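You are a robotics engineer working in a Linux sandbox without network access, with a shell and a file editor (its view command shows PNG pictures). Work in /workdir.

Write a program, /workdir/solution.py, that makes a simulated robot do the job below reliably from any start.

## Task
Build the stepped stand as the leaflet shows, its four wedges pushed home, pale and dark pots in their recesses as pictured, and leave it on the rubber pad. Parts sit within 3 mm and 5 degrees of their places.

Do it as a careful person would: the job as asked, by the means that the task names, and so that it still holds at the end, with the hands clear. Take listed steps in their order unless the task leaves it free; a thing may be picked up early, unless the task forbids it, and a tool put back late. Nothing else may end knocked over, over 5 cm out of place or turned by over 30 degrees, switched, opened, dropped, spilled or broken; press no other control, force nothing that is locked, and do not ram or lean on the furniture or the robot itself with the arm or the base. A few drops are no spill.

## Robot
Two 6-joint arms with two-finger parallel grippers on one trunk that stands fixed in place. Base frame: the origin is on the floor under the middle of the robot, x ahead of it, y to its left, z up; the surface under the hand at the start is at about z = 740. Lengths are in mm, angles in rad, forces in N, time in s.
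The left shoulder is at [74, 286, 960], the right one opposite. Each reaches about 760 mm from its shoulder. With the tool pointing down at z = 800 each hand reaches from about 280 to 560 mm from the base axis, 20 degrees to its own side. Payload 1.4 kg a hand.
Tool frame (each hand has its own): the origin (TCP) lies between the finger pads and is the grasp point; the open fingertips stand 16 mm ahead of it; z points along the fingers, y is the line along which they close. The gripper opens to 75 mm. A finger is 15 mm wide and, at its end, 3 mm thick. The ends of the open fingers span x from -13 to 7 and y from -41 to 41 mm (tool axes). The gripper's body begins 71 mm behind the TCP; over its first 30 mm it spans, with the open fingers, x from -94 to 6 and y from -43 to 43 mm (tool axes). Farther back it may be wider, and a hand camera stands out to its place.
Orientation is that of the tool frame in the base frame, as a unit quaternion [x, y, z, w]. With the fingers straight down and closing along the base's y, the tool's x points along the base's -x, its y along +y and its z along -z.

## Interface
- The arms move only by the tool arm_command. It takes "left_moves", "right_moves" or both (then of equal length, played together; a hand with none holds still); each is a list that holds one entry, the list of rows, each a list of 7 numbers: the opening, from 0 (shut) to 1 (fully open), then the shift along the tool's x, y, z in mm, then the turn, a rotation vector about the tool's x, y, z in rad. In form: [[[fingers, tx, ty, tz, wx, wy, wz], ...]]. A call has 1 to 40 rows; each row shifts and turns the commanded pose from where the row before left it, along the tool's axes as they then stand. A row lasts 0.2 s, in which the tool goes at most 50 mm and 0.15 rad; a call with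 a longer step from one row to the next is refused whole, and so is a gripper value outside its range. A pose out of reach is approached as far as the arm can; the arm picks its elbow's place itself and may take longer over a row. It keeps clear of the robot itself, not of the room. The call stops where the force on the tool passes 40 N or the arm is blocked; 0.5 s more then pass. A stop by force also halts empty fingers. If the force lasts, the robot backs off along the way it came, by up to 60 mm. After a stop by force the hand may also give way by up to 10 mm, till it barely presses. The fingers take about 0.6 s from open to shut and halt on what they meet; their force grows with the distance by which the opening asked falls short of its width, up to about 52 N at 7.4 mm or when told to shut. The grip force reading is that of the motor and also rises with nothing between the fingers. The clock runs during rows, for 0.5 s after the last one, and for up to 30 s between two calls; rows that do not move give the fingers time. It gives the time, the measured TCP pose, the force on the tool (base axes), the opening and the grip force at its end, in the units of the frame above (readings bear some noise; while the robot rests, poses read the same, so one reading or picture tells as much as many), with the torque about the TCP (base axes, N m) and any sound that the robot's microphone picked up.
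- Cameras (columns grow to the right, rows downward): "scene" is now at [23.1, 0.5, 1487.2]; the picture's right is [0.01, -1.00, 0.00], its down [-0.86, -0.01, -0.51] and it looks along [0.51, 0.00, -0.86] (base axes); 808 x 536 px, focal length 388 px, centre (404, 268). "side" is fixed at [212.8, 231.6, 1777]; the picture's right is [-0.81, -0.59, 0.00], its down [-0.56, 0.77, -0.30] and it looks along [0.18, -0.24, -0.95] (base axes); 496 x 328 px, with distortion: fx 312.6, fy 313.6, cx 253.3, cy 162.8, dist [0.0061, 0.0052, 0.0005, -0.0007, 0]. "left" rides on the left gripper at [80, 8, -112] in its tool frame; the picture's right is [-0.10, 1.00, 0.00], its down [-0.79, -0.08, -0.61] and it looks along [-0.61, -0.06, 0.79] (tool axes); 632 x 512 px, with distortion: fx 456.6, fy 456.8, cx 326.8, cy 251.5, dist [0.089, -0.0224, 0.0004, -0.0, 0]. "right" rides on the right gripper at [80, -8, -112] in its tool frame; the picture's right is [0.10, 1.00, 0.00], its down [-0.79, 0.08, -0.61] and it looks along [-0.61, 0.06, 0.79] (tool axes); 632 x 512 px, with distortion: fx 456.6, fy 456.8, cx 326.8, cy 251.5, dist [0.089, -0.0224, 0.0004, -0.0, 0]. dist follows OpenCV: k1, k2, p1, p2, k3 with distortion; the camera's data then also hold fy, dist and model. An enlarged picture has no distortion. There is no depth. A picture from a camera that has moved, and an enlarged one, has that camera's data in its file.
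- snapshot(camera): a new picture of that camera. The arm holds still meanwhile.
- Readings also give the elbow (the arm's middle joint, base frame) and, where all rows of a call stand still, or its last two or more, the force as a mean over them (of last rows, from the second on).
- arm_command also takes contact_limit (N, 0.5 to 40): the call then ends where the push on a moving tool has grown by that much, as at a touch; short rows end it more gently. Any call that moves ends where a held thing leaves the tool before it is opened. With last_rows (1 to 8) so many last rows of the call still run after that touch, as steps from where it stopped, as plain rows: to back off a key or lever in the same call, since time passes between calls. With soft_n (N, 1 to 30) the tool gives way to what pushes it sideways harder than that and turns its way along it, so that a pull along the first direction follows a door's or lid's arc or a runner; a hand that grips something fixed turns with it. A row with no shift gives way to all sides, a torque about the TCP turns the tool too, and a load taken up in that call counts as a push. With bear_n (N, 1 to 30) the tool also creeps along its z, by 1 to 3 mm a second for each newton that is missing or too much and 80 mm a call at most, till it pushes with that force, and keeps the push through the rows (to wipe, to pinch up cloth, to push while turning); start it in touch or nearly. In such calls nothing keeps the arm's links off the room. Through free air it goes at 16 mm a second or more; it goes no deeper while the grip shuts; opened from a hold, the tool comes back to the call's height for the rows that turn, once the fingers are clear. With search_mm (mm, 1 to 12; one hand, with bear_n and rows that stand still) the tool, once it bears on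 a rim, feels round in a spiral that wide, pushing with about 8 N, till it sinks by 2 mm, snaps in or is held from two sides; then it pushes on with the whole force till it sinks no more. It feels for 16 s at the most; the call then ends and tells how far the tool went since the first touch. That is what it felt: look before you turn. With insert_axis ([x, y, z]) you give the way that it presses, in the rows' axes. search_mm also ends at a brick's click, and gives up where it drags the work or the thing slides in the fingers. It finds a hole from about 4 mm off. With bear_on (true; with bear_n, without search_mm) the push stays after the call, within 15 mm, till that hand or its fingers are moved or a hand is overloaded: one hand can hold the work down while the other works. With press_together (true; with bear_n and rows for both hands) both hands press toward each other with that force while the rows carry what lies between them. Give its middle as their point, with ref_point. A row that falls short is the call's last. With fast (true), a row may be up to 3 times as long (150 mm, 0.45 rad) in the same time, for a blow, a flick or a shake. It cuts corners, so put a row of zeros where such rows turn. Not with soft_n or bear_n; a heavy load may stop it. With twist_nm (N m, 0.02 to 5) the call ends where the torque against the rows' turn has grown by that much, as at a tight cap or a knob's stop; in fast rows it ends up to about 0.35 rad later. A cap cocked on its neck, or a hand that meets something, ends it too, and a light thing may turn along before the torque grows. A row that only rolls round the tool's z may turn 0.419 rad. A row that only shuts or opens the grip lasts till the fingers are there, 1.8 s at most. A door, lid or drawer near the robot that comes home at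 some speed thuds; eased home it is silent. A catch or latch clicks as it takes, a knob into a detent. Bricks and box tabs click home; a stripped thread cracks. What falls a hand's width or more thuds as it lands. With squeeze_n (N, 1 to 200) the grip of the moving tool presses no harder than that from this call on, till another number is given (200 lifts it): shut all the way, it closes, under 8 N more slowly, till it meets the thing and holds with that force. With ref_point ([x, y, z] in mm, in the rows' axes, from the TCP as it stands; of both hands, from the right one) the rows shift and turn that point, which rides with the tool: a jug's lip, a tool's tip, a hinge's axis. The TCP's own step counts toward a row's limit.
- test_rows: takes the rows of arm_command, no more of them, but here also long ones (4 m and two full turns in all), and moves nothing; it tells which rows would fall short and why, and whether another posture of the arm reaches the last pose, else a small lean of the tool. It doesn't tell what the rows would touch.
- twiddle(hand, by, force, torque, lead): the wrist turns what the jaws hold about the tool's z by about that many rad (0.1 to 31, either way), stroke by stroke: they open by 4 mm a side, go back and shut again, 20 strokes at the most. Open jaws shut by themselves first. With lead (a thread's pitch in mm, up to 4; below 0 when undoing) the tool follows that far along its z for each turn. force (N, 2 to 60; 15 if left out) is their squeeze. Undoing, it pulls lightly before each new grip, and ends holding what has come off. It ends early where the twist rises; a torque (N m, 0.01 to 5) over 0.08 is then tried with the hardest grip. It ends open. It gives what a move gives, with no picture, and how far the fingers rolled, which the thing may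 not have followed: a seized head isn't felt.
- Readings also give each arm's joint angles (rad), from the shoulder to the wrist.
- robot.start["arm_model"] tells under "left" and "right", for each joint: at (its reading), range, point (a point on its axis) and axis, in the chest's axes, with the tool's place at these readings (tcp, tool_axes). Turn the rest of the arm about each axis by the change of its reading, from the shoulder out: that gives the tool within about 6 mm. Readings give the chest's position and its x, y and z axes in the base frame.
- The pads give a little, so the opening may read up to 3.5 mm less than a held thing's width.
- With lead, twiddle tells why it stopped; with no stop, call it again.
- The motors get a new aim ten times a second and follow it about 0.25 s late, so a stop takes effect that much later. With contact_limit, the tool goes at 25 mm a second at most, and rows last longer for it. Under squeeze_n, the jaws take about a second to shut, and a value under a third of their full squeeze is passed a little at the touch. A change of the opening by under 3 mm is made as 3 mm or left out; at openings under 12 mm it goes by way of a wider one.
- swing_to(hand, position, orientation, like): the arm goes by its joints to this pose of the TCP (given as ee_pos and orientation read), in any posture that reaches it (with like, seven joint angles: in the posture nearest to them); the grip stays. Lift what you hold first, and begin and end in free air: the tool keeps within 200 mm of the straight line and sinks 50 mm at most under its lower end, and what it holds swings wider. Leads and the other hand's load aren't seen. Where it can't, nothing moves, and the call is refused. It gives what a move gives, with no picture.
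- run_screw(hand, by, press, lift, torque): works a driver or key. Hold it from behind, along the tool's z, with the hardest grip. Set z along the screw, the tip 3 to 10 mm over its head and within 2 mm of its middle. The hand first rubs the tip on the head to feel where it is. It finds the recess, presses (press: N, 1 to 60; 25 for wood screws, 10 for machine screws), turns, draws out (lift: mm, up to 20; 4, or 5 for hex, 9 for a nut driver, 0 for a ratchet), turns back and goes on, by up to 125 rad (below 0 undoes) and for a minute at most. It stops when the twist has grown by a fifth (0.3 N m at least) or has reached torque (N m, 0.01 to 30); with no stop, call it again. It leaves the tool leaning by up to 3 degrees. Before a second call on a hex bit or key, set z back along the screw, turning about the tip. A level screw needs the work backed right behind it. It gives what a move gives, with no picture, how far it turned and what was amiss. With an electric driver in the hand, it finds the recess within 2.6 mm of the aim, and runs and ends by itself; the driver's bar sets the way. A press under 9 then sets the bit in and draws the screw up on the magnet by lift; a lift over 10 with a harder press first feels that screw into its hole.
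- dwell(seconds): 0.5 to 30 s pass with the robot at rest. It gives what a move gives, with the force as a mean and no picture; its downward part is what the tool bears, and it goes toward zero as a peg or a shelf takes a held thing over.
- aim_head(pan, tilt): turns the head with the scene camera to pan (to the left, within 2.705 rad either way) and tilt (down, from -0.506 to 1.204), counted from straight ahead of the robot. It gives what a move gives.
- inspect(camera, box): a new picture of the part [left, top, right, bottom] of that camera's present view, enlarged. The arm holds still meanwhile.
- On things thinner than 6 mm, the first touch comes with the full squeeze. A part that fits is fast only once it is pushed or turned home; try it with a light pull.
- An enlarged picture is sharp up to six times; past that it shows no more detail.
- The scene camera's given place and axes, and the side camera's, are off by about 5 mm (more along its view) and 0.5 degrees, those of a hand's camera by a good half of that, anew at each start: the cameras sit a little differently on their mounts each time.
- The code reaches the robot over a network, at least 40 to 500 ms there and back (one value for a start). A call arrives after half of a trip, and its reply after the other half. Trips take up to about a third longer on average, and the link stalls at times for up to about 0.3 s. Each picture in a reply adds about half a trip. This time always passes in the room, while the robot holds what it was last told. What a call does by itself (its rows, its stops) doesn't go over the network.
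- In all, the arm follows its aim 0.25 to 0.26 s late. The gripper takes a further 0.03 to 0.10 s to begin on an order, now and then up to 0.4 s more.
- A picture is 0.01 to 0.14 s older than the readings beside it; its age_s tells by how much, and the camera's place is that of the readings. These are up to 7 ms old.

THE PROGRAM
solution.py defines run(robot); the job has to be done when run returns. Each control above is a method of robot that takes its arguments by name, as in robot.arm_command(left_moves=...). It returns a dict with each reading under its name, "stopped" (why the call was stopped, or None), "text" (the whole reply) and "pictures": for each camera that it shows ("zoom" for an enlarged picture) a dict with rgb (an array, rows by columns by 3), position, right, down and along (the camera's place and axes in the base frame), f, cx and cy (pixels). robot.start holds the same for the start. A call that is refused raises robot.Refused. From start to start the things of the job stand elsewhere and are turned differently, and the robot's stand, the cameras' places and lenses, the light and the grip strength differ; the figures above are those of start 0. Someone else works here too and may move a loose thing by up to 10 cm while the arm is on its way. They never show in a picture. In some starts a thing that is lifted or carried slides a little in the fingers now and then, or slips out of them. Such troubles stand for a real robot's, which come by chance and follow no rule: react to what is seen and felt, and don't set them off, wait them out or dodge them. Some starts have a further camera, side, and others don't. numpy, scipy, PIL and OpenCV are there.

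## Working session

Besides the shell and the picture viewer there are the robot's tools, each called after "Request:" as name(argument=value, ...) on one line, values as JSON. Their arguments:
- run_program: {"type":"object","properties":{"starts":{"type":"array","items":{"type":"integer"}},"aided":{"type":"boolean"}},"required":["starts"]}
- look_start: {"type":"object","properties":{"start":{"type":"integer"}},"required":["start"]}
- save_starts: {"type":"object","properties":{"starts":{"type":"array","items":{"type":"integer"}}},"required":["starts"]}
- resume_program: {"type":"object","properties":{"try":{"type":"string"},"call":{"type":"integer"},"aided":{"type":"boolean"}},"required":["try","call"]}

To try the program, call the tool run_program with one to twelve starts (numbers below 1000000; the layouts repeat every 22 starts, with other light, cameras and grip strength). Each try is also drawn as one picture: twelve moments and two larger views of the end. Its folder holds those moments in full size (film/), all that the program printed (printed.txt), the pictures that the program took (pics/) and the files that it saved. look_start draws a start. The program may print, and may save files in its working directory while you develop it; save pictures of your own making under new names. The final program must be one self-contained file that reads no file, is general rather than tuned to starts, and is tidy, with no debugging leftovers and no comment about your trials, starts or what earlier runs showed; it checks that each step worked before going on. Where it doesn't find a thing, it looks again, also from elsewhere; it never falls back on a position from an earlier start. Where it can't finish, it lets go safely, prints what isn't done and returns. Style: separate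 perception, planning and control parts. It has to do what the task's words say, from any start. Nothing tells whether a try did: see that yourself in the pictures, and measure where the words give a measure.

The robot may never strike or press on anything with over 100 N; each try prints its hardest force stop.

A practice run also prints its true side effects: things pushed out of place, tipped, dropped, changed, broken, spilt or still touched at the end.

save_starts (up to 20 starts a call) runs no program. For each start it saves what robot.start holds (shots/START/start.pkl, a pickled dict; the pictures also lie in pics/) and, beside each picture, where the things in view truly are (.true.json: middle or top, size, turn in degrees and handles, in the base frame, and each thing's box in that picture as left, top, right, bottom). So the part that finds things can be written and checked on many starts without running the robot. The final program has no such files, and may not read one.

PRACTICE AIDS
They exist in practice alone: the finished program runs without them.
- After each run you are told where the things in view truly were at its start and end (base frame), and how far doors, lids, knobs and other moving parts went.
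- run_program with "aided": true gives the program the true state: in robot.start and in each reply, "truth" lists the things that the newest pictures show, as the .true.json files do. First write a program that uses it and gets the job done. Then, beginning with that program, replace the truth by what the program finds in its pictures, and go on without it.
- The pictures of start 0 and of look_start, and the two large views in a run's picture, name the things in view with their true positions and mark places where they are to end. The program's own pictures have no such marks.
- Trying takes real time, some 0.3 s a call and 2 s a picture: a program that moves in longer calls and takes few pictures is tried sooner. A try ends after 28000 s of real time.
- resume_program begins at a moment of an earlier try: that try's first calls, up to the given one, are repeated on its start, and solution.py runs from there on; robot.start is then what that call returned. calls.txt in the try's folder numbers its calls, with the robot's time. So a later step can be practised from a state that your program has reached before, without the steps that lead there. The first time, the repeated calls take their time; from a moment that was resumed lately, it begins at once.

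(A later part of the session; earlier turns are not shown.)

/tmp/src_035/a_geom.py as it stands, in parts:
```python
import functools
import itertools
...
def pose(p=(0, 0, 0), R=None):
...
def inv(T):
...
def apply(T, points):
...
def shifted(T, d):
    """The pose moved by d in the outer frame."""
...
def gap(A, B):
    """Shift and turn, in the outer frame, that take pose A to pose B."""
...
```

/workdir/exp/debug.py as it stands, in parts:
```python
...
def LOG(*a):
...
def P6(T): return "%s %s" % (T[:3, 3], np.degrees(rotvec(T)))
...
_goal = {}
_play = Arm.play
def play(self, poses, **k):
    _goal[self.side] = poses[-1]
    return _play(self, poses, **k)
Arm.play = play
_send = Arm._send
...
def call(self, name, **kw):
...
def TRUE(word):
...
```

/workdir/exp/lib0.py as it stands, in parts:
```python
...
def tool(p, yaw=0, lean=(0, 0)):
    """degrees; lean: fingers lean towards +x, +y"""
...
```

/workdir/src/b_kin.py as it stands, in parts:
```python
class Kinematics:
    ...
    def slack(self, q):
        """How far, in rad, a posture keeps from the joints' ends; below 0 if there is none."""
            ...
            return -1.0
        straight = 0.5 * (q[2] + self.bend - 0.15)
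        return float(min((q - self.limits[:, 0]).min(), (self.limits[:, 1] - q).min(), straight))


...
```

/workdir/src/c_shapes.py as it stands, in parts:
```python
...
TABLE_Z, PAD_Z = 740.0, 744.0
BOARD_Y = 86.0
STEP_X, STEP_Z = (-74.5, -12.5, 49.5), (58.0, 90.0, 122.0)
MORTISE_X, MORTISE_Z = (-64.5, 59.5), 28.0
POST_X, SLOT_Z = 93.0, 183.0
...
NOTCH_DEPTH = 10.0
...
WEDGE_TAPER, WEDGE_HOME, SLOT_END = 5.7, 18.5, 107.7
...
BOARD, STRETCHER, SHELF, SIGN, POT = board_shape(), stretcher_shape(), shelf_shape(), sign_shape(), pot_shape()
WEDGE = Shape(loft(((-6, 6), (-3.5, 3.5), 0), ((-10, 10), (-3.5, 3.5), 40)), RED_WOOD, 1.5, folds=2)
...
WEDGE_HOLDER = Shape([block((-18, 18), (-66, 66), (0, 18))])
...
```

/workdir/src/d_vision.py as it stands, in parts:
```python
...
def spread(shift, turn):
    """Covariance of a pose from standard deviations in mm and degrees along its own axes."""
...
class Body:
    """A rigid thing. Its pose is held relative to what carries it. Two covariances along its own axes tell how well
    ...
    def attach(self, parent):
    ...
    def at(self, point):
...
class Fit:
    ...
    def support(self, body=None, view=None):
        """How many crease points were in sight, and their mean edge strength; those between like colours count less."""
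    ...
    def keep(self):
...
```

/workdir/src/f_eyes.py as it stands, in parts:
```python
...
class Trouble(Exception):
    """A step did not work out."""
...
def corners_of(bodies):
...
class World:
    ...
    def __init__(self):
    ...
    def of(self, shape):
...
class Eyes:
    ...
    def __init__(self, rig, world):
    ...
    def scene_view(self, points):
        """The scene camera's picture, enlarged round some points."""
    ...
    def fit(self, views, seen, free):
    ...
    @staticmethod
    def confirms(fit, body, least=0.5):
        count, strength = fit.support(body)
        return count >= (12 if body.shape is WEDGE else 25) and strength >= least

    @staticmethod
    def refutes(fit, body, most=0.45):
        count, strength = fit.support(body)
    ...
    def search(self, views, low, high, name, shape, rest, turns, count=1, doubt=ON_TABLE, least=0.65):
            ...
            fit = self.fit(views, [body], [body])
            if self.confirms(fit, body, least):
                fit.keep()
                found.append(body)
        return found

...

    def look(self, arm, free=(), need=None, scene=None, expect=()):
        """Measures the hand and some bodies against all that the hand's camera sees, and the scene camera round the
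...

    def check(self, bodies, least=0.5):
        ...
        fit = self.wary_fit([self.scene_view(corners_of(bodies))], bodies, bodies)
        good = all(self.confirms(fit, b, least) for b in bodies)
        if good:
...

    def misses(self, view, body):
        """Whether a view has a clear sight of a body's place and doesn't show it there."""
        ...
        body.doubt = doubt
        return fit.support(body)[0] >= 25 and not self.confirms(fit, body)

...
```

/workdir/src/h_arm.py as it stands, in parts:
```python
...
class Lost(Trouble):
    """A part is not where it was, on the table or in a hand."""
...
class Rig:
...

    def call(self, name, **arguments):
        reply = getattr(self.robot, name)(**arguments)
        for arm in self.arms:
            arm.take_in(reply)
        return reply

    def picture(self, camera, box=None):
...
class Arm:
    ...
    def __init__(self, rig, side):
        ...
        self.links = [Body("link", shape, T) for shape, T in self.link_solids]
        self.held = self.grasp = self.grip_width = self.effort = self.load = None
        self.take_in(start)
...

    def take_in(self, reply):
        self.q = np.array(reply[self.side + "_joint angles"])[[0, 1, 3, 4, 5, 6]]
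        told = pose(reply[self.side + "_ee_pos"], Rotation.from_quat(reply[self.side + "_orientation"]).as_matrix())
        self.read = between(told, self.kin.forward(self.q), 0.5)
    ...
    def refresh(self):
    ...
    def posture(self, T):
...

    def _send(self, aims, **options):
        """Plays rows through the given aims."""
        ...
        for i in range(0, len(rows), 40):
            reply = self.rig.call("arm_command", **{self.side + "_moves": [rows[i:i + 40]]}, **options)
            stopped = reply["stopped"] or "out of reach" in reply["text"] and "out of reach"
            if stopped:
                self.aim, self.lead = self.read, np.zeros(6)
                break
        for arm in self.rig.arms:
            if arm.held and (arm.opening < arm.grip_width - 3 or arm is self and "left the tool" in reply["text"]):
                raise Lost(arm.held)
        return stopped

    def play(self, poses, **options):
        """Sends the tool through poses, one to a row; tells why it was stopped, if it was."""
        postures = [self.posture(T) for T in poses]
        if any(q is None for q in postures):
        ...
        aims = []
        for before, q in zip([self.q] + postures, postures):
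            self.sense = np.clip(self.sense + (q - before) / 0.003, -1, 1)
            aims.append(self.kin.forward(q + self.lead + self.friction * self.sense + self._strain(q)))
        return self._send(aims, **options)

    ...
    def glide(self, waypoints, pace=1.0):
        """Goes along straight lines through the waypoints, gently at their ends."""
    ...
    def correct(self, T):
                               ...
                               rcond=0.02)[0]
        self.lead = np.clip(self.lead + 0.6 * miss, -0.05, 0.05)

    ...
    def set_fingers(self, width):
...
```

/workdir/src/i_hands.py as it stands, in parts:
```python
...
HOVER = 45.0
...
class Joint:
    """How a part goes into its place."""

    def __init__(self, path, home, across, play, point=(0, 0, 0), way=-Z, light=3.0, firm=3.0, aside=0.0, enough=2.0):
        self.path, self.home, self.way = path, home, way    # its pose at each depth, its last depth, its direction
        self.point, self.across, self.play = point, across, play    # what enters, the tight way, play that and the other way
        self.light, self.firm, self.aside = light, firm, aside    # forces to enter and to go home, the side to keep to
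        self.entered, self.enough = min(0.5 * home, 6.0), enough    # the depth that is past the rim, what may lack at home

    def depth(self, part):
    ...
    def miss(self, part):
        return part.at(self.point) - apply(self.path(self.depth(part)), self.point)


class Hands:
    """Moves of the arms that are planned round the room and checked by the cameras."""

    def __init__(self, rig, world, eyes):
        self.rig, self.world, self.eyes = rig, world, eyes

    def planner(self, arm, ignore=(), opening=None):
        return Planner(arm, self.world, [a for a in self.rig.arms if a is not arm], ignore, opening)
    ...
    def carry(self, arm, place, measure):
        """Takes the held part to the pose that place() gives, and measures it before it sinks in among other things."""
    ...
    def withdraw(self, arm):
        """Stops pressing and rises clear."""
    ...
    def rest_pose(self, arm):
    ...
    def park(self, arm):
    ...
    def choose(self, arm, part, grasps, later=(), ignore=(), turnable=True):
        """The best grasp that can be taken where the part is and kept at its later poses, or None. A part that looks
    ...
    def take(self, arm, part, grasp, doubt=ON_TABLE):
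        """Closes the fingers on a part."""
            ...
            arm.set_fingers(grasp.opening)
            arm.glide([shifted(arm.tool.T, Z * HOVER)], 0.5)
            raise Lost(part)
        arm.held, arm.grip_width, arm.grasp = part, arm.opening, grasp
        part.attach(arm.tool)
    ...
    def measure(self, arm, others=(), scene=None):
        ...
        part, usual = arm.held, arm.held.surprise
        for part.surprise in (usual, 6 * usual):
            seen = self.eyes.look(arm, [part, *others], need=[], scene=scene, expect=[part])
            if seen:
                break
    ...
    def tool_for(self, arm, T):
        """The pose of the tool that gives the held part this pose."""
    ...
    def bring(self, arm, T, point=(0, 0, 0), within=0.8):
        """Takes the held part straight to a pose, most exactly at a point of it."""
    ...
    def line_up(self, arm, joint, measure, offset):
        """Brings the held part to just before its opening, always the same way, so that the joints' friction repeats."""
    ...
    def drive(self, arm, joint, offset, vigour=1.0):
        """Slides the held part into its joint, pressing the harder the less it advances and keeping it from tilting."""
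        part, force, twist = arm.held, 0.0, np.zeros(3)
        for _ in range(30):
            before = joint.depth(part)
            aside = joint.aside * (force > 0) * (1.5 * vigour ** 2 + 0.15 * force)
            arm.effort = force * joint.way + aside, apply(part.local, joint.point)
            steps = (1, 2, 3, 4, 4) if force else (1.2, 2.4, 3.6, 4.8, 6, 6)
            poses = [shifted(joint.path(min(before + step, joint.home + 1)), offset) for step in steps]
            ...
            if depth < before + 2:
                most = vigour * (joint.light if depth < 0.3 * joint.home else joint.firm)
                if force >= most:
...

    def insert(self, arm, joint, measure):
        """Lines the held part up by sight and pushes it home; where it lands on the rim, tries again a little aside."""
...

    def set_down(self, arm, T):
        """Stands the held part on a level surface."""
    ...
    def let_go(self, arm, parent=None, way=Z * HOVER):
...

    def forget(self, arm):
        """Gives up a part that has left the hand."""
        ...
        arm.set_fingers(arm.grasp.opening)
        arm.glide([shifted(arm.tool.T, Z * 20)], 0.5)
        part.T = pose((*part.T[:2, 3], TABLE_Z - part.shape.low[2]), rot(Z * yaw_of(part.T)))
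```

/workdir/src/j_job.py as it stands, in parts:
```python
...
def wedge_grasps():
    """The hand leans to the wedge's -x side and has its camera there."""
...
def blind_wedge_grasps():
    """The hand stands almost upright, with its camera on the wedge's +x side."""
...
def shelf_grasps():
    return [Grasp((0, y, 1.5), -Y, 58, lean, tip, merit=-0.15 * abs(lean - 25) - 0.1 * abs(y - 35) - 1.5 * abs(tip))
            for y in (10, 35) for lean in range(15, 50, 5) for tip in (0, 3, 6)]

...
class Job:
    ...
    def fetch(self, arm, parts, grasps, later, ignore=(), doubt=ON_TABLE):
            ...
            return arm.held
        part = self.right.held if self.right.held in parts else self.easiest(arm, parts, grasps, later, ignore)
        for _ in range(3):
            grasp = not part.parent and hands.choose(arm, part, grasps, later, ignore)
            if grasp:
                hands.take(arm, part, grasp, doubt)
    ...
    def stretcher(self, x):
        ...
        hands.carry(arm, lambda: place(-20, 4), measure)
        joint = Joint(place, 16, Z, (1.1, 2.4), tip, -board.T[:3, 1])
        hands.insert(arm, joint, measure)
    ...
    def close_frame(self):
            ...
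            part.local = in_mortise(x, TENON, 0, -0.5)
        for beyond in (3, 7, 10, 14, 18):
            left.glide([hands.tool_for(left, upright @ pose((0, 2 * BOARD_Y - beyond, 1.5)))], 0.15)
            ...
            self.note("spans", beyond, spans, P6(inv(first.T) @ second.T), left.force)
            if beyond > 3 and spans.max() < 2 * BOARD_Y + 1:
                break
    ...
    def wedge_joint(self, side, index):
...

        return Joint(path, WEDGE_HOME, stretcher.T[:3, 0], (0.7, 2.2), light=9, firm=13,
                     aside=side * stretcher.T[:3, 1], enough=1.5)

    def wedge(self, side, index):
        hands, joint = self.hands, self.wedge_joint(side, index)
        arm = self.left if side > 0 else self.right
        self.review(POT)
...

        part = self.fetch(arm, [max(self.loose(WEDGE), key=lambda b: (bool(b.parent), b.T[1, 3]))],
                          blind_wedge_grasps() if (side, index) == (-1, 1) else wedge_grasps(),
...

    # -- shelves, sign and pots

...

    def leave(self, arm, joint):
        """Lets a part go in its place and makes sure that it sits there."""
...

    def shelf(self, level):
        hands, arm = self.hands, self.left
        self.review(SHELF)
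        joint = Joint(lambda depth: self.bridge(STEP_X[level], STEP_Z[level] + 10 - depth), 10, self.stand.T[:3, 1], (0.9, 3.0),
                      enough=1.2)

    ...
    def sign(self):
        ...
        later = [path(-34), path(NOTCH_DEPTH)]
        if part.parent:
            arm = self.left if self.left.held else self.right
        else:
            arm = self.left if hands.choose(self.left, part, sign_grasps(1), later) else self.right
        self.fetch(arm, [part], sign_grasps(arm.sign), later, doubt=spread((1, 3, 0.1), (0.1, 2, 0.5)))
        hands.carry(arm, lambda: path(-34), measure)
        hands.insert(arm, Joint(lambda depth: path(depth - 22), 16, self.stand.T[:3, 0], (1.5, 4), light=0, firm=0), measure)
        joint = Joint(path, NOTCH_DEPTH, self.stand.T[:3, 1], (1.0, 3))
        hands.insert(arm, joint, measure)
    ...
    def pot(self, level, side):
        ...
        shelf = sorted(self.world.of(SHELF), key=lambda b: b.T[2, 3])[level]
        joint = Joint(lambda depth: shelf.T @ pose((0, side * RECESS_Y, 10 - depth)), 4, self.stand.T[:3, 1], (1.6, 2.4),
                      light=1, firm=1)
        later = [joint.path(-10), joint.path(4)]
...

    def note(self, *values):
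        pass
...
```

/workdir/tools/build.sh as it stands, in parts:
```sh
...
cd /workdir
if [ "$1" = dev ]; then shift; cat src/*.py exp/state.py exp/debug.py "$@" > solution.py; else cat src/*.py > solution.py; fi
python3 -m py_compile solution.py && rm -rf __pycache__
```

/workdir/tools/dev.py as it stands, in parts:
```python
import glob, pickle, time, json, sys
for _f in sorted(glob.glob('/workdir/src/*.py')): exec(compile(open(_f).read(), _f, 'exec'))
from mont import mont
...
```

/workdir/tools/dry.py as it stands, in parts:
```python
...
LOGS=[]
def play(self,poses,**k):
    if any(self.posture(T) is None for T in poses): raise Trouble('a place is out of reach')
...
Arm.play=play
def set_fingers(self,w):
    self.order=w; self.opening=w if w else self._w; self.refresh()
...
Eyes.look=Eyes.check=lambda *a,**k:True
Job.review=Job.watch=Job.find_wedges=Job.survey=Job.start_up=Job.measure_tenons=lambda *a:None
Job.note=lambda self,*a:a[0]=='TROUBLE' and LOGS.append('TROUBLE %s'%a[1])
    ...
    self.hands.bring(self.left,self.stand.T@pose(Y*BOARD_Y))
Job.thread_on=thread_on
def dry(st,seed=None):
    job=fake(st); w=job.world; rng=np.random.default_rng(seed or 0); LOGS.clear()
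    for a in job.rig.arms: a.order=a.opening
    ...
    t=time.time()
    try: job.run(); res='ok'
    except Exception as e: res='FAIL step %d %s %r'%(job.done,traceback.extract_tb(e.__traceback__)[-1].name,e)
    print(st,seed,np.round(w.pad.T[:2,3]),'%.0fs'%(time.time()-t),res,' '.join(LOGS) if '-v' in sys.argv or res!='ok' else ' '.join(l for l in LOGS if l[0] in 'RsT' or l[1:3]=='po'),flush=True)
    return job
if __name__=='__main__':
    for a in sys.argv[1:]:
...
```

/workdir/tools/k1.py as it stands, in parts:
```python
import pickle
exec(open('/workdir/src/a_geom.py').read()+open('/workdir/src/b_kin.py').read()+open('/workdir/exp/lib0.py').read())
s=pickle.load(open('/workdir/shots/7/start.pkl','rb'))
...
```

```bash
cd /workdir && cp -r src old/src_038 && python3 - <<'E'
import re
def sub(path, old, new, count=1):
    s=open(path).read()
    assert s.count(old)>=1, (path, old[:60])
    assert count!=1 or s.count(old)==1, (path, 'many', old[:60])
    open(path,'w').write(s.replace(old,new))
K,F,H,I,J='src/b_kin.py','src/f_eyes.py','src/h_arm.py','src/i_hands.py','src/j_job.py'
sub(K,"straight = 0.5 * (q[2] + self.bend - 0.15)","straight = 0.35 * (q[2] + self.bend - 0.1)")
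# eyes
sub(F,'''    def confirms(fit, body, least=0.5):
        count, strength = fit.support(body)
        return count >= (12 if body.shape is WEDGE else 25) and strength >= least

    @staticmethod
    def refutes(fit, body, most=0.45):''','''    def confirms(fit, body, least=0.5, points=12):
        count, strength = fit.support(body)
        return count >= points and strength >= least

    @staticmethod
    def refutes(fit, body, most):''')
sub(F,"if self.confirms(fit, body, least):\n                fit.keep()\n                found","if self.confirms(fit, body, least, 25):\n                fit.keep()\n                found")
sub(F,"def look(self, arm, free=(), need=None, scene=None, expect=()):","def look(self, arm, free=(), need=None, scene=None, expect=(), faintest=0.45):")
sub(F,"good = count >= 60 and strength >= 0.5 and all(self.confirms(fit, b) for b in (free if need is None else need)) \\\n            and not any(self.refutes(fit, b) for b in expect)",
      "good = count >= 25 and strength >= min(0.5, faintest + 0.1) and not any(self.refutes(fit, b, faintest) for b in expect) \\\n            and all(self.confirms(fit, b) for b in (free if need is None else need))")
sub(F,"good = all(self.confirms(fit, b, least) for b in bodies)","good = all(self.confirms(fit, b, least, 25) for b in bodies)")
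# arm
sub(H,'''    def call(self, name, **arguments):
        reply = getattr(self.robot, name)(**arguments)
''','''    def call(self, name, **arguments):
        try:
            reply = getattr(self.robot, name)(**arguments)
        except self.robot.Refused as refusal:
            raise Trouble(str(refusal))
''')
sub(H,'''        self.q = np.array(reply[self.side + "_joint angles"])[[0, 1, 3, 4, 5, 6]]
''','''        self.angles = reply[self.side + "_joint angles"]
        self.q = np.array(self.angles)[[0, 1, 3, 4, 5, 6]]
''')
sub(H,'''            if stopped:
                self.aim, self.lead = self.read, np.zeros(6)
                break
''','''            if stopped:
                self.aim, self.lead = self.read, np.zeros(6)
                if not reply["stopped"]:
                    self._aim_at_rest()
                break
''')
sub(H,'''    def play(self, poses, **options):
        """Sends the tool through poses, one to a row; tells why it was stopped, if it was."""
''','''    def _aim_at_rest(self):
        """Sets the motors' aim, which is not known after rows that fell short, to where the tool is."""
        self.rig.call("swing_to", hand=self.side, position=self.aim[:3, 3].tolist(), like=list(self.angles),
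                      orientation=Rotation.from_matrix(self.aim[:3, :3]).as_quat().tolist())

    def play(self, poses, efforts=None):
        """Sends the tool through poses, one to a row, and each with its own effort if these are given; tells why it was
        stopped, if it was."""
''')
sub(H,'''        for before, q in zip([self.q] + postures, postures):
''','''        for before, q, self.effort in zip([self.q] + postures, postures, efforts or [self.effort] * len(poses)):
''')
sub(H,"return self._send(aims, **options)","return self._send(aims)")
sub(H,"def _send(self, aims, **options):","def _send(self, aims):")
sub(H,'[rows[i:i + 40]]}, **options)','[rows[i:i + 40]]})')
sub(H,"self.lead = np.clip(self.lead + 0.6 * miss, -0.05, 0.05)","self.lead = self.lead + 0.6 * miss * min(1, 0.04 / np.abs(miss).max())\n        self.lead *= min(1, 0.05 / np.abs(self.lead).max())")
sub('exp/debug.py',"def play(self, poses, **k):\n    _goal[self.side] = poses[-1]\n    return _play(self, poses, **k)","def play(self, poses, *a):\n    _goal[self.side] = poses[-1]\n    return _play(self, poses, *a)")
# hands
sub(I,'''    def __init__(self, path, home, across, play, point=(0, 0, 0), way=-Z, light=3.0, firm=3.0, aside=0.0, enough=2.0):
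        self.path, self.home, self.way = path, home, way    # its pose at each depth, its last depth, its direction
        self.point, self.across, self.play = point, across, play    # what enters, the tight way, play that and the other way
        self.light, self.firm, self.aside = light, firm, aside    # forces to enter and to go home, the side to keep to
        self.entered, self.enough = min(0.5 * home, 6.0), enough    # the depth that is past the rim, what may lack at home
''','''    def __init__(self, path, home, across, play, point=(0, 0, 0), way=-Z, push=(0, 1.5), rock=None, aside=0.0, enough=1.5):
        self.path, self.home, self.way = path, home, way    # its pose at each depth, its last depth, its direction
        self.point, self.across, self.play = point, across, play    # what enters, the tight way, play that and the other way
        self.push, self.aside = push, aside    # the forces to enter and to go home; the side to keep to meanwhile
        self.rock = rock    # the sideways forces, the tight and the other way, with which it may be rocked
        self.entered, self.enough = min(0.5 * home, 6.0), enough    # the depth that is past the rim, what may lack at home
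''')
sub(I,'''        return part.at(self.point) - apply(self.path(self.depth(part)), self.point)
''','''        return part.at(self.point) - apply(self.path(self.depth(part)), self.point)

    def reached(self, part):
        return self.depth(part) > self.home - self.enough

    def seats(self, part):
        """Whether a part that has been let go sits well enough."""
        tilt = np.linalg.norm(gap(part.T, self.path(self.home))[1][:2])
        return self.depth(part) > self.home - self.enough - 1 and np.linalg.norm(self.miss(part)) < 4 and tilt < 0.1
''')
sub(I,'''        for part.surprise in (usual, 6 * usual):
            seen = self.eyes.look(arm, [part, *others], need=[], scene=scene, expect=[part])
''','''        for part.surprise, faintest in ((usual, 0.45), (6 * usual, 0.25)):
            seen = self.eyes.look(arm, [part, *others], [], scene, [part], faintest)
''')
sub(I,'''        part, force, twist = arm.held, 0.0, np.zeros(3)
        for _ in range(30):
            before = joint.depth(part)
            aside = joint.aside * (force > 0) * (1.5 * vigour ** 2 + 0.15 * force)
''','''        part, force, twist = arm.held, 0.0, np.zeros(3)
        side = joint.aside * (joint.depth(part) < 0.75 * joint.home)
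        for _ in range(30):
            before = joint.depth(part)
            aside = side * (force > 0) * (1.5 * vigour ** 2 + 0.15 * force)
''')
sub(I,"most = vigour * (joint.light if depth < 0.3 * joint.home else joint.firm)","most = vigour * joint.push[int(depth > 0.3 * joint.home)]")
s=open(I).read()
a=s.index("    def insert(self"); b=s.index("    def set_down")
s=s[:a]+'''    def rock(self, arm, joint):
        """Rocks the held part sideways, more and more, under a light push, so that what rests on a rim slips in."""
        part, rows = arm.held, np.arange(1, 41)
        ways = np.array([joint.across, np.cross(joint.way, joint.across)]) * np.c_[list(joint.rock)]
        circle = np.c_[np.cos(rows * math.pi / 7), np.sin(rows * math.pi / 7)]
        forces = 1.5 * joint.way + np.interp(rows, (0, 28, 36, 40), (0.3, 1, 1, 0))[:, None] * circle @ ways
        arm.play([self.tool_for(arm, joint.path(min(joint.depth(part) + 2, joint.home)))] * len(rows),
                 [(force, apply(part.local, joint.point)) for force in forces])
        self.note("rocked", joint.depth(part), joint.miss(part))

    def seat(self, arm, joint, measure):
        """Works the held part on from where it has stuck; tells whether it is in its joint to stay."""
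        part = arm.held
        for vigour in (1.25, 1.5):
            if joint.reached(part) or not joint.rock and joint.depth(part) < joint.entered:
                break
            if joint.rock:
                self.rock(arm, joint)
            self.drive(arm, joint, 0, vigour)
            measure()
            self.note("driven again", joint.depth(part), TRUE(part.name))
        return joint.reached(part) if joint.rock else joint.depth(part) > joint.entered

    def insert(self, arm, joint, measure):
        """Lines the held part up by sight and pushes it home; where it stays on the rim, tries again a little aside."""
        part = arm.held
        self.bring(arm, joint.path(-5), joint.point, 2.0)
        tries = (0, 1), (0, 1), (1, 1), (-1, 1), (0, 1.5), (2, 1), (-2, 1), (0, 1.5)
        for side, vigour in tries[:4 if joint.rock else None]:
            offset = 1.2 * side * joint.play[0] * joint.across
            self.line_up(arm, joint, measure, offset)
            self.drive(arm, joint, offset, vigour)
            measure()
            self.note("driven", joint.depth(part), TRUE(part.name))
            if self.seat(arm, joint, measure):
                return
            self.bring(arm, joint.path(-6), joint.point, 2.5)
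        raise Trouble("the %s does not go into its place" % part.name)

'''+s[b:]
open(I,'w').write(s)
# job
sub(J,'''merit=-0.15 * abs(lean - 25) - 0.1 * abs(y - 35) - 1.5 * abs(tip))
            for y in (10, 35) for lean in range(15, 50, 5)''','''merit=-0.15 * abs(lean - 30) - 0.12 * abs(y - 5) - 1.5 * abs(tip))
            for y in (-10, 0, 10, 35) for lean in range(15, 50, 5)''')
sub(J,"joint = Joint(place, 16, Z, (1.1, 2.4), tip, -board.T[:3, 1])","joint = Joint(place, 16, Z, (1.1, 2.4), tip, -board.T[:3, 1], push=(3, 3), enough=2)")
sub(J,"for beyond in (3, 7, 10, 14, 18):","for beyond in (3, 7, 11, 15, 19):")
sub(J,"if beyond > 3 and spans.max() < 2 * BOARD_Y + 1:","if beyond > 7 and spans.max() < 2 * BOARD_Y + 0.7:")
sub(J,'''(0.7, 2.2), light=9, firm=13,
                     aside=side * stretcher.T[:3, 1], enough=1.5)''','''(0.7, 2.2), push=(9, 13), aside=side * stretcher.T[:3, 1],
                     enough=1.8)''')
sub(J,'''        part = self.right.held if self.right.held in parts else self.easiest(arm, parts, grasps, later, ignore)
        for _ in range(3):
            grasp = not part.parent and hands.choose(arm, part, grasps, later, ignore)
''','''        part = self.easiest(arm, [part for part in parts if part.parent] or parts, grasps, later, ignore)
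        for _ in range(3):
            grasp = part is not self.right.held and hands.choose(arm, part, grasps, later, ignore)
''')
s=open(J).read()
a=s.index("        part = self.fetch(arm, [max(self.loose(WEDGE)"); b=s.index("    # -- shelves, sign and pots")
s=s[:a]+'''        part = max(self.loose(WEDGE), key=lambda b: (bool(b.parent), b.T[1, 3]))
        if part.parent is self.stand:
            hands.take(arm, part, arm.grasp, spread(1, 1))
            push = hands.seat
        else:
            face = apply(inv(stretcher.T), self.boards[side > 0].at((MORTISE_X[index], side * 6, MORTISE_Z + 7)))[1]
            home = shifted(joint.path(WEDGE_HOME), max(0, abs(face) - BOARD_Y - 6) * joint.aside)
            self.fetch(arm, [part], blind_wedge_grasps() if (side, index) == (-1, 1) else wedge_grasps(), [hover(), home],
                       self.world.of(WEDGE_HOLDER) + [stretcher], spread((1, 1, 0.1), 1.5))
            hands.carry(arm, hover, measure)
            push = hands.insert
        try:
            push(arm, joint, measure)
        except Trouble:
            if joint.depth(part) < joint.entered:    # once the slot holds the wedge, drawing it out would lift the frame
                raise
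        self.leave(arm, joint, part.T, Z * 25 + Y * side * 10)
        hands.park(arm)

'''+s[b:]
a=s.index("    def leave(self"); b=s.index("    def shelf(self")
s=s[:a]+'''    def leave(self, arm, joint, T=None, way=Z * HOVER):
        """Lets a part go, at home or at the given pose, and makes sure that it sits in its joint."""
        part = arm.held
        self.hands.let_go(arm, self.stand, way)
        part.T = joint.path(joint.home) if T is None else T
        part.doubt, part.surprise = spread(1, 0.7), spread(3, 4)
        seen = self.eyes.look(arm, [part, *self.slacken()[:1]], [], corners_of([part]), [part], 0.25)
        self.note("left", part.name, seen, joint.depth(part), P6(inv(joint.path(joint.home)) @ part.T), TRUE(part.name))
        if not seen and self.eyes.misses(self.eyes.scene_view(corners_of([part])), part):
            part.attach(None)
            raise Lost(part)
        if not joint.seats(part):
            raise Trouble("the %s does not sit in its place" % part.name)
        self.used.append(part)

'''+s[b:]
open(J,'w').write(s)
sub(J,'''        hands, joint = self.hands, self.wedge_joint(side, index)
        arm = self.left''','''        hands, joint, stretcher = self.hands, self.wedge_joint(side, index), self.frame[2 + index]
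        arm = self.left''')
sub(J,'''STEP_Z[level] + 10 - depth), 10, self.stand.T[:3, 1], (0.9, 3.0),
                      enough=1.2)''','''STEP_Z[level] + 10 - depth), 10, self.stand.T[:3, 1], (0.9, 3.0),
                      rock=(3.5, 0.8))''')
sub(J,'''        if part.parent:
            arm = self.left if self.left.held else self.right
        else:
            arm = self.left if hands.choose(self.left, part, sign_grasps(1), later) else self.right
''','''        left = self.left.held or not self.right.held and hands.choose(self.left, part, sign_grasps(1), later)
        arm = self.left if left else self.right
''')
sub(J,"(1.5, 4), light=0, firm=0), measure)","(1.5, 4), push=(0, 0), enough=4), measure)")
sub(J,"joint = Joint(path, NOTCH_DEPTH, self.stand.T[:3, 1], (1.0, 3))","joint = Joint(path, NOTCH_DEPTH, self.stand.T[:3, 1], (1.0, 3), rock=(3, 0), enough=2)")
sub(J,'''10 - depth)), 4, self.stand.T[:3, 1], (1.6, 2.4),
                      light=1, firm=1)''','''10 - depth)), 4.5, self.stand.T[:3, 1], (1.6, 2.4),
                      push=(0, 1), rock=(2.5, 2.5), enough=0.8)''')
E
grep -n "joint.path(4)" src/j_job.py; cat > /tmp/x.py <<'E'
def _run(robot):
    job=Job(robot); job.done=0; a=job.left
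    a.glide([shifted(a.tool.T,(40,100,0))])
    T=a.tool.T; a.effort=(-6*Z,np.zeros(3)); a.play([T]*6); LOG('pushed',a.read[:3,3],a.aim[:3,3])
    a.effort=None; a._send([shifted(a.aim,X*600)]); LOG('far',a.read[:3,3],a.aim[:3,3],a.opening)
    a._send([a.aim]*3); LOG('rest',a.read[:3,3],a.aim[:3,3])
    a._send([shifted(a.aim,-X*300)]*3); LOG('back',a.read[:3,3],a.aim[:3,3])
    a.set_fingers(20); a.aim=shifted(a.read,Z*30); a._aim_at_rest(); LOG('swung',a.read[:3,3],a.aim[:3,3],a.opening)
    a._send([a.aim]*3); LOG('rest',a.read[:3,3],a.aim[:3,3],a.opening)
    a._send([shifted(a.aim,(-200,0,-150))]*3); LOG('trunk',a.read[:3,3],a.aim[:3,3])
    a._send([a.aim]*3); LOG('rest',a.read[:3,3],a.aim[:3,3],a.opening)
E
tools/build.sh dev /tmp/x.py
```

```text
666:        later = [joint.path(-10), joint.path(4)]
```

Request:
run_program(starts=[0], aided=true)

```text
start 0: the program ran to its end; ended at 19 s after 13 calls; force stops 0; side effects: none; picture: runs/039_start0/film.png
truly, at the start (base frame, mm): rubber pad top [415.0, 0.0, 744.0], turned -90.0 degrees; stepped side board middle [399.0, -179.0, 847.0], turned 0.0 degrees; stepped side board middle [399.0, -231.0, 847.0], turned 0.0 degrees; tenoned stretcher middle [567.0, 265.0, 746.0], turned -90.0 degrees; tenoned stretcher middle [631.0, 211.0, 746.0], turned -91.0 degrees; wedge middle [570.0, -259.0, 765.0], turned 0.0 degrees; wedge middle [570.0, -293.0, 765.0], turned 0.0 degrees; wedge middle [570.0, -361.0, 765.0], turned 0.0 degrees; step shelf middle [316.0, 274.0, 745.0], turned -95.0 degrees; pale little pot middle [301.0, -360.0, 768.0], turned 123.0 degrees; dark little pot middle [572.0, -185.0, 768.0], turned -32.0 degrees; step shelf middle [403.0, 262.0, 745.0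], turned -90.0 degrees; dark little pot middle [383.0, -283.0, 768.0], turned 42.0 degrees; pale little pot middle [461.0, -361.0, 768.0], turned -78.0 degrees; step shelf middle [491.0, 262.0, 745.0], turned -90.0 degrees; pale little pot middle [483.0, -289.0, 768.0], turned 7.0 degrees
truly, at the end (base frame, mm): rubber pad top [415.0, 0.0, 744.0], turned -90.0 degrees; stepped side board middle [399.0, -179.0, 847.0], turned 0.0 degrees; stepped side board middle [399.0, -231.0, 847.0], turned 0.0 degrees; tenoned stretcher middle [567.0, 265.0, 746.0], turned -90.0 degrees; tenoned stretcher middle [631.0, 211.0, 746.0], turned -91.0 degrees; wedge middle [570.0, -259.0, 765.0], turned 0.0 degrees; wedge middle [570.0, -293.0, 765.0], turned 0.0 degrees; wedge middle [570.0, -361.0, 765.0], turned 0.0 degrees; step shelf middle [316.0, 274.0, 745.0], turned -95.0 degrees; pale little pot middle [301.0, -360.0, 768.0], turned 123.0 degrees; dark little pot middle [572.0, -185.0, 768.0], turned -32.0 degrees; step shelf middle [403.0, 262.0, 745.0], turned -90.0 degrees; dark little pot middle [383.0, -283.0, 768.0], turned 42.0 degrees; pale little pot middle [461.0, -361.0, 768.0], turned -78.0 degrees; step shelf middle [491.0, 262.0, 745.0], turned -90.0 degrees; pale little pot middle [483.0, -289.0, 768.0], turned 7.0 degrees
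```

```bash
cd /workdir; cut -c1-330 runs/039_start0/log.txt | head -30
```

```text
[1 2s]   l 7 at [309.9 144.9 951.1] miss [ 0.2 -0.8  1.1] F [ 0.2 -0.4  0.7] o 74.90
[2 4s]   l 6 at [311.9 145.7 941.6] miss [-1.9 -0.9  9.5] F [-0.5  0.  -0.1] o 74.90
[2 4s] pushed [312.3 146.2 943.8] [312.9 147.4 943.5]
[3 6s]   l 13 at [454.6 146.8 941.7] miss [-144.7   -1.9    9.4] F [-6.2  1.7 -2. ] o 74.90 left hand out of reach, approached as far as the arm can: row 4 (row 4: joint 4 at its end (1 is at the shoulder); short by 40.0 mm and 0.0 rad)
[4 7s] swing_to
[4 7s] far [455.2 147.3 944.2] [455.  147.6 944.9] 74.90
[5 8s]   l 3 at [454.8 146.6 941. ] miss [-144.8   -1.7   10.1] F [-0.2  0.4 -0.1] o 74.90
[5 8s] rest [455.2 147.3 944.2] [455.  147.6 944.9]
[6 10s]   l 9 at [155.6 147.  944.3] miss [154.3  -2.1   6.8] F [0.5 0.1 1. ] o 74.90
[6 10s] back [155.4 146.7 945.5] [155.  147.6 944.9]
[7 12s]   l 1 at [155.2 146.9 944.4] miss [154.7  -2.    6.7] F [1.2 0.2 0.6] o 20.30
[8 13s] swing_to
[8 13s] swung [154.4 146.6 974.6] [155.  146.6 975.6] 20.30
[9 14s]   l 3 at [155.2 146.6 973.3] miss [154.7  -1.7 -22.2] F [-0.1  0.2 -0.5] o 20.30
[9 14s] rest [154.8 146.5 974.6] [155.  146.6 975.6] 20.30
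[10 16s]   l 8 at [ 24.9 146.9 876.5] miss [285.1  -2.   74.6] F [0.7 0.8 1.8] o 20.30 left hand out of reach, approached as far as the arm can: row 4 (row 4: the arm would meet the robot's body; short by 4.0 mm and 0.0 rad)
[11 17s] swing_to
[11 17s] trunk [ 24.8 146.5 877.6] [ 24.6 146.3 877.5]
[12 18s]   l 3 at [ 24.9 147.2 876.5] miss [285.   -2.3  74.6] F [ 0.2 -0.2 -0.4] o 20.30
[12 18s] rest [ 24.8 146.5 877.6] [ 24.6 146.3 877.5] 20.30
[13 18s] cpu 0
```

```bash
cd /workdir && cat > tools/ed.py <<'E'
K,C,V,E_,F,G,H,I,J=['/workdir/src/'+n+'.py' for n in 'b_kin c_shapes d_vision e_find f_eyes g_plan h_arm i_hands j_job'.split()]
def sub(path, old, new, many=False):
    s=open(path).read()
    assert s.count(old)>=1, (path, 'missing', old[:70])
    assert many or s.count(old)==1, (path, 'many', old[:70])
    open(path,'w').write(s.replace(old,new))
def cut(path, first, last, new):
    """replaces from the start of first up to the start of last (None: the end)"""
    s=open(path).read(); a=s.index(first); b=len(s) if last is None else s.index(last,a+1)
    open(path,'w').write(s[:a]+new+s[b:])
E
python3 - <<'E'
exec(open('/workdir/tools/ed.py').read())
sub(F,'''    def misses(self, view, body):''','''    def misses(self, view, body, faintest=0.5):''')
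sub(F,"return fit.support(body)[0] >= 25 and not self.confirms(fit, body)","return self.refutes(fit, body, faintest, 25)")
sub(F,'''    def refutes(fit, body, most):
        count, strength = fit.support(body)
        return count >= 40 and strength < most''','''    def refutes(fit, body, faintest, points=40):
        count, strength = fit.support(body)
        return count >= points and strength < faintest''')
sub(J,"self.eyes.misses(self.eyes.scene_view(corners_of([part])), part):\n            part.attach","self.eyes.misses(self.eyes.scene_view(corners_of([part])), part, 0.3):\n            part.attach")
sub(H,"self.held = self.grasp = self.grip_width = self.effort = self.load = None","self.held = self.grasp = self.grip_width = self.source = self.effort = self.load = None")
sub(H,"def _send(self, aims):","def _send(self, aims, **options):")
sub(H,'[rows[i:i + 40]]})','[rows[i:i + 40]]}, **options)')
sub(H,'''    def set_fingers(self''','''    def sink(self, height):
        """Goes down by so much, or until it touches."""
        self._send([shifted(self.aim, -Z * height)], contact_limit=6)

    def set_fingers(self''')
sub(I,"arm.held, arm.grip_width, arm.grasp = part, arm.opening, grasp","arm.held, arm.grip_width, arm.grasp, arm.source = part, arm.opening, grasp, part.T")
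sub(I,'''    def forget(self, arm):''','''    def lay_aside(self, arm):
        """Frees a hand. What it holds aloft goes back to where it was taken or else down onto what is below."""
        def height():
            return corners_of([arm.held])[:, 2].min() - TABLE_Z

        with contextlib.suppress(Trouble):
            if height() > 12:
                self.withdraw(arm)
                self.set_down(arm, arm.source)
        if arm.held:
            arm.sink(max(0, height() - 4))
            self.let_go(arm)

    def forget(self, arm):''')
sub('/workdir/src/a_geom.py',"import functools","import contextlib\nimport functools")
cut(J,"    def note(self",None,'''    def inspect(self):
        """Looks the finished stand over."""
        self.make_way()
        self.watch()
        view = self.eyes.scene_view(corners_of(self.frame + self.used))
        amiss = [part.name for part in self.used if self.eyes.misses(view, part, 0.3)]
        if amiss:
            raise Trouble("not to be seen in place: " + ", ".join(amiss))

    def note(self, *values):
        pass

    # -- the whole

    def steps(self):
        """The steps in the leaflet's order, each after the name of what it does."""
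        return [("finding the kit", step) for step in (self.start_up, self.survey, self.warm_up)] \\
            + [("the first board", self.first_board)] \\
            + [("the stretchers", self.stretcher, x) for x in MORTISE_X[::-1]] \\
            + [("the second board", step) for step in (self.second_board, self.thread_on, self.close_frame)] \\
            + [("the wedges", self.find_wedges)] \\
            + [("the wedges", self.wedge, side, index) for index in (0, 1) for side in (-1, 1)] \\
            + [("the shelves", self.shelf, level) for level in range(3)] \\
            + [("the sign", self.sign), ("the pots", self.sort_pots)] \\
            + [("the pots", self.pot, level, side) for level in range(3) for side in (1, -1)] \\
            + [("the last check", self.inspect)]

    def give_up(self, reason, undone):
        print("Stopped: %s. Not done: %s." % (reason, ", ".join(dict.fromkeys(undone))))
        for arm in self.rig.arms:
            with contextlib.suppress(Trouble):
                if arm.held:
                    self.hands.lay_aside(arm)
                if self.world.pad:
                    self.hands.park(arm)

    def run(self, first=0):
        steps = self.steps()
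        for self.done, (_, *step) in list(enumerate(steps))[first:]:
            try:
                self.attempt(*step)
            except Trouble as trouble:
                return self.give_up(trouble, [name for name, *_ in steps[self.done:]])
        print("The stand is built.")


def run(robot):
    Job(robot).run()
''')
sub(J,"later = [joint.path(-10), joint.path(4)]","later = [joint.path(-10), joint.path(joint.home)]")
sub('/workdir/tools/dry.py',"Job.review=Job.watch=","Job.inspect=Job.review=Job.watch=")
sub('/workdir/tools/dry.py',"def play(self,poses,**k):","def play(self,poses,*a):")
sub('/workdir/tools/dry.py',"Job.thread_on=thread_on","Job.thread_on=thread_on\ndef _gu(self,r,u): raise r\nJob.give_up=_gu")
sub('/workdir/tools/dry.py',"l[1:3]=='po')","l[1:3] in ('po','sh','si'))")
E
tools/build.sh dev; cd tools; (timeout 560 python3 dry.py 0:1 1:1 2:1 3:1 4:1 5:1 6:1 7:1 8:1 9:1 > /tmp/d1.txt 2>&1 &  timeout 560 python3 dry.py 10:1 11:1 12:1 13:1 14:1 15:1 16:1 17:1 18:1 19:1 > /tmp/d2.txt 2>&1; wait); cat /tmp/d1.txt /tmp/d2.txt | sed 's/ rpo.*//' | cut -c1-200
```

```text
The stand is built.
0 1 [415.   0.] 50s ok RAKE62/40 lsh30/-1 lsh30/-1 lsh30/-1 lsi60/-4
The stand is built.
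1 1 [415. -50.] 59s ok RAKE32/40 lsh30/-1 lsh30/-1 lsh35/-1 lsi60/-6
The stand is built.
2 1 [415. -50.] 60s ok RAKE32/40 lsh30/-1 lsh30/-1 lsh35/-1 lsi60/-6
The stand is built.
3 1 [ 315. -100.] 33s ok lsh30/-1 lsh30/-1 RIM32/5 lsh30/-1 lsi45/-2
The stand is built.
4 1 [415.   0.] 51s ok RAKE32/35 lsh30/-1 lsh30/-1 lsh30/-1 lsi60/-4
The stand is built.
5 1 [365. -50.] 40s ok lsh30/-1 lsh30/-1 lsh30/-1 lsi55/-4
The stand is built.
6 1 [365.   0.] 38s ok lsh30/-1 lsh30/-1 lsh30/-1 lsi50/-3
The stand is built.
7 1 [415.   0.] 61s ok RAKE32/35 lsh30/-1 lsh30/-1 lsh30/-1 lsi60/-4
The stand is built.
8 1 [415.   0.] 51s ok RAKE32/40 lsh30/-1 lsh30/-1 lsh30/-1 lsi60/-4
The stand is built.
9 1 [365. -50.] 35s ok lsh30/-1 lsh30/-1 lsh30/-1 lsi55/-4
The stand is built.
10 1 [415. -50.] 54s ok RAKE42/45 lsh30/-1 lsh30/-1 lsh30/-1 lsi60/-6
The stand is built.
11 1 [415.   0.] 46s ok RAKE42/40 lsh30/-1 lsh30/-1 lsh30/-1 lsi60/-4
The stand is built.
12 1 [415. -50.] 58s ok RAKE32/40 lsh30/-1 lsh30/-1 lsh35/-1 lsi60/-6
The stand is built.
13 1 [ 365. -100.] 43s ok lsh30/-1 lsh30/-1 lsh30/-1 lsi60/-4
The stand is built.
14 1 [ 415. -100.] 50s ok RAKE32/45 lsh30/-1 lsh30/-1 lsh35/-1 TROUBLE a place is out of reach lsh45/-4 lsi60/-11
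The stand is built.
15 1 [315.   0.] 27s ok lsh30/-1 lsh30/-1 RIM32/5 lsh30/-1 lsi30/-0
The stand is built.
16 1 [415.   0.] 55s ok lsh30/-1 lsh30/-1 lsh30/-1 lsi60/-4
The stand is built.
17 1 [365. -50.] 37s ok lsh30/-1 lsh30/-1 lsh30/-1 lsi55/-4
The stand is built.
18 1 [415.   0.] 51s ok RAKE32/40 lsh30/-1 lsh30/-1 lsh30/-1 lsi60/-4
The stand is built.
19 1 [365. -50.] 37s ok lsh30/-1 lsh30/-1 lsh30/-1 lsi55/-4
```

```bash
cd /workdir/tools && cat > /tmp/a.py <<'E'
import sys; sys.argv=['x']
exec(open('dry.py').read().split("if __name__")[0])
for st in (0,1,3,5,6,13,14,15):
    job=fake(st); w=job.world; h=job.hands
    job.stand=Body('stand',None,w.pad.T@pose((-10,-14,0)))
    job.boards=w.of(BOARD)
    for b,s in zip(job.boards,(-1,1)): b.T=job.stand.T@pose(Y*s*BOARD_Y)
    for b,x,z in zip(w.of(SHELF),STEP_X,STEP_Z): b.T=job.stand.T@pose((x,0,z))
    for b in w.of(STRETCHER): w.parts.remove(b)
    for a in job.rig.arms: put(a,h.rest_pose(a)); a.refresh()
    part=w.of(SIGN)[0]; later=[job.bridge(POST_X,SLOT_Z+34),job.bridge(POST_X,SLOT_Z-10)]
    out=[]
    for a in job.rig.arms:
        g=h.choose(a,part,sign_grasps(a.sign),later)
        out.append('None' if not g else '%s y%.0f lean %.0f merit %.1f elbow %s'%(a.side,g.point[1],np.degrees(np.arccos(-g.T[2,2])),g.merit,['%.2f/%.2f'%(a.posture(T@g.T)[2]+a.kin.bend,a.slack(T@g.T)) for T in (shifted(part.T,45*Z),part.T,*later)]))
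    print(st,np.round(w.pad.T[:2,3]),*[o.replace("'","") for o in out],sep='\n   ')
E
python3 -c "exec(open('/tmp/a.py').read())"
```

```text
0
   [415.   0.]
   left y20 lean 60 merit -4.5 elbow [0.47/0.13, 0.52/0.15, 0.88/0.27, 1.05/0.33]
   right y-20 lean 45 merit -11.2 elbow [0.43/0.12, 0.53/0.15, 0.76/0.23, 0.97/0.30]
1
   [415. -50.]
   left y60 lean 60 merit -6.5 elbow [0.45/0.12, 0.50/0.14, 0.87/0.27, 1.03/0.33]
   right y-20 lean 45 merit -11.2 elbow [0.58/0.17, 0.66/0.20, 0.84/0.26, 1.04/0.33]
3
   [ 315. -100.]
   left y20 lean 45 merit -2.2 elbow [0.87/0.27, 0.93/0.29, 0.90/0.28, 1.08/0.34]
   right y-20 lean 30 merit -0.0 elbow [1.16/0.37, 1.23/0.39, 1.18/0.27, 1.36/0.44]
5
   [365. -50.]
   left y20 lean 55 merit -3.8 elbow [0.84/0.26, 0.87/0.27, 1.02/0.32, 1.18/0.38]
   right y-20 lean 40 merit -1.5 elbow [0.80/0.25, 0.87/0.27, 0.95/0.30, 1.14/0.36]
6
   [365.   0.]
   left y20 lean 50 merit -3.0 elbow [0.86/0.27, 0.91/0.28, 1.02/0.32, 1.18/0.38]
   right y-40 lean 40 merit -2.5 elbow [0.73/0.22, 0.81/0.25, 0.90/0.28, 1.09/0.35]
13
   [ 365. -100.]
   left y20 lean 60 merit -4.5 elbow [0.79/0.24, 0.81/0.25, 1.02/0.32, 1.16/0.37]
   right y-20 lean 40 merit -1.5 elbow [0.87/0.27, 0.93/0.29, 0.99/0.25, 1.18/0.38]
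14
   [ 415. -100.]
   left y60 lean 60 merit -11.0 elbow [0.44/0.12, 0.48/0.13, 0.84/0.26, 1.00/0.32]
   right y-20 lean 40 merit -6.0 elbow [0.40/0.11, 0.52/0.15, 0.69/0.18, 0.92/0.29]
15
   [315.   0.]
   left y20 lean 30 merit -0.0 elbow [0.93/0.29, 1.00/0.32, 0.89/0.28, 1.09/0.35]
   right y-20 lean 30 merit -0.0 elbow [0.93/0.29, 1.00/0.32, 0.98/0.31, 1.17/0.38]
```

```bash
cd /workdir/tools && cat > /tmp/a.py <<'E'
import sys; sys.argv=['x','-v']
exec(open('dry.py').read().split("if __name__")[0])
_rec=Job.recover
def rec(self,m):
    print(''.join(traceback.format_tb(m.__traceback__)[-5:])[-900:]); a=self.left
    print(P6(a.tool.T),a.q, a.kin.slack(a.q)); raise SystemExit
Job.recover=rec
dry(14,1)
E
python3 -c "exec(open('/tmp/a.py').read())"
```

```text
  File "/workdir/src/j_job.py", line 630, in shelf
    self.leave(arm, joint)
    ~~~~~~~~~~^^^^^^^^^^^^
  File "/workdir/src/j_job.py", line 603, in leave
    self.hands.let_go(arm, self.stand, way)
    ~~~~~~~~~~~~~~~~~^^^^^^^^^^^^^^^^^^^^^^
  File "/workdir/src/i_hands.py", line 273, in let_go
    arm.glide([shifted(arm.tool.T, way)], 0.5)
    ~~~~~~~~~^^^^^^^^^^^^^^^^^^^^^^^^^^^^^^^^^
  File "/workdir/src/h_arm.py", line 150, in glide
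    stopped = self.play(poses + [A] * 2)
  File "<string>", line 7, in play

[ 454.52 -112.41  883.68] [107.22 107.35 -33.83] [ 0.73  1.02  0.72  0.96  1.13 -0.74] 0.13169734347151738
```

```bash
cd /workdir && python3 - <<'E'
exec(open('/workdir/tools/ed.py').read())
sub(H,'''    def sink(self''','''    def retreat(self, way):
        """Shifts the tool, drawing it back along its fingers instead as far as the reach demands."""
        T = self.tool.T
        poses = [shifted(T, (1 - share) * way - share * np.linalg.norm(way) * T[:3, 2]) for share in (0, 0.25, 0.5, 0.75, 1)]
        self.glide([next((T for T in poses if self.slack(T) > 0.08), max(poses, key=self.slack))], 0.5)

    def sink(self''')
sub(I,"arm.glide([shifted(arm.tool.T, way)], 0.5)","arm.retreat(way)")
sub(I,"arm.glide([shifted(arm.tool.T, Z * 20)], 0.5)","arm.retreat(Z * 20)")
sub(I,"arm.glide([shifted(arm.tool.T, Z * HOVER)], 0.5)","arm.retreat(Z * HOVER)")
sub('/workdir/tools/dry.py',"    try: job.run(); res='ok'","    try:\n        with contextlib.redirect_stdout(None): job.run()\n        res='ok'")
E
tools/build.sh dev; cd tools; python3 dry.py 14:1 | cut -c1-200
```

```text
14 1 [ 415. -100.] 53s ok RAKE32/45 lsh30/-1 lsh30/-1 lsh35/-1 lsi60/-11 rpo25/-0 rpo25/-0 rpo25/-0 rpo30/-1 rpo55/-4 rpo40/-2
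```

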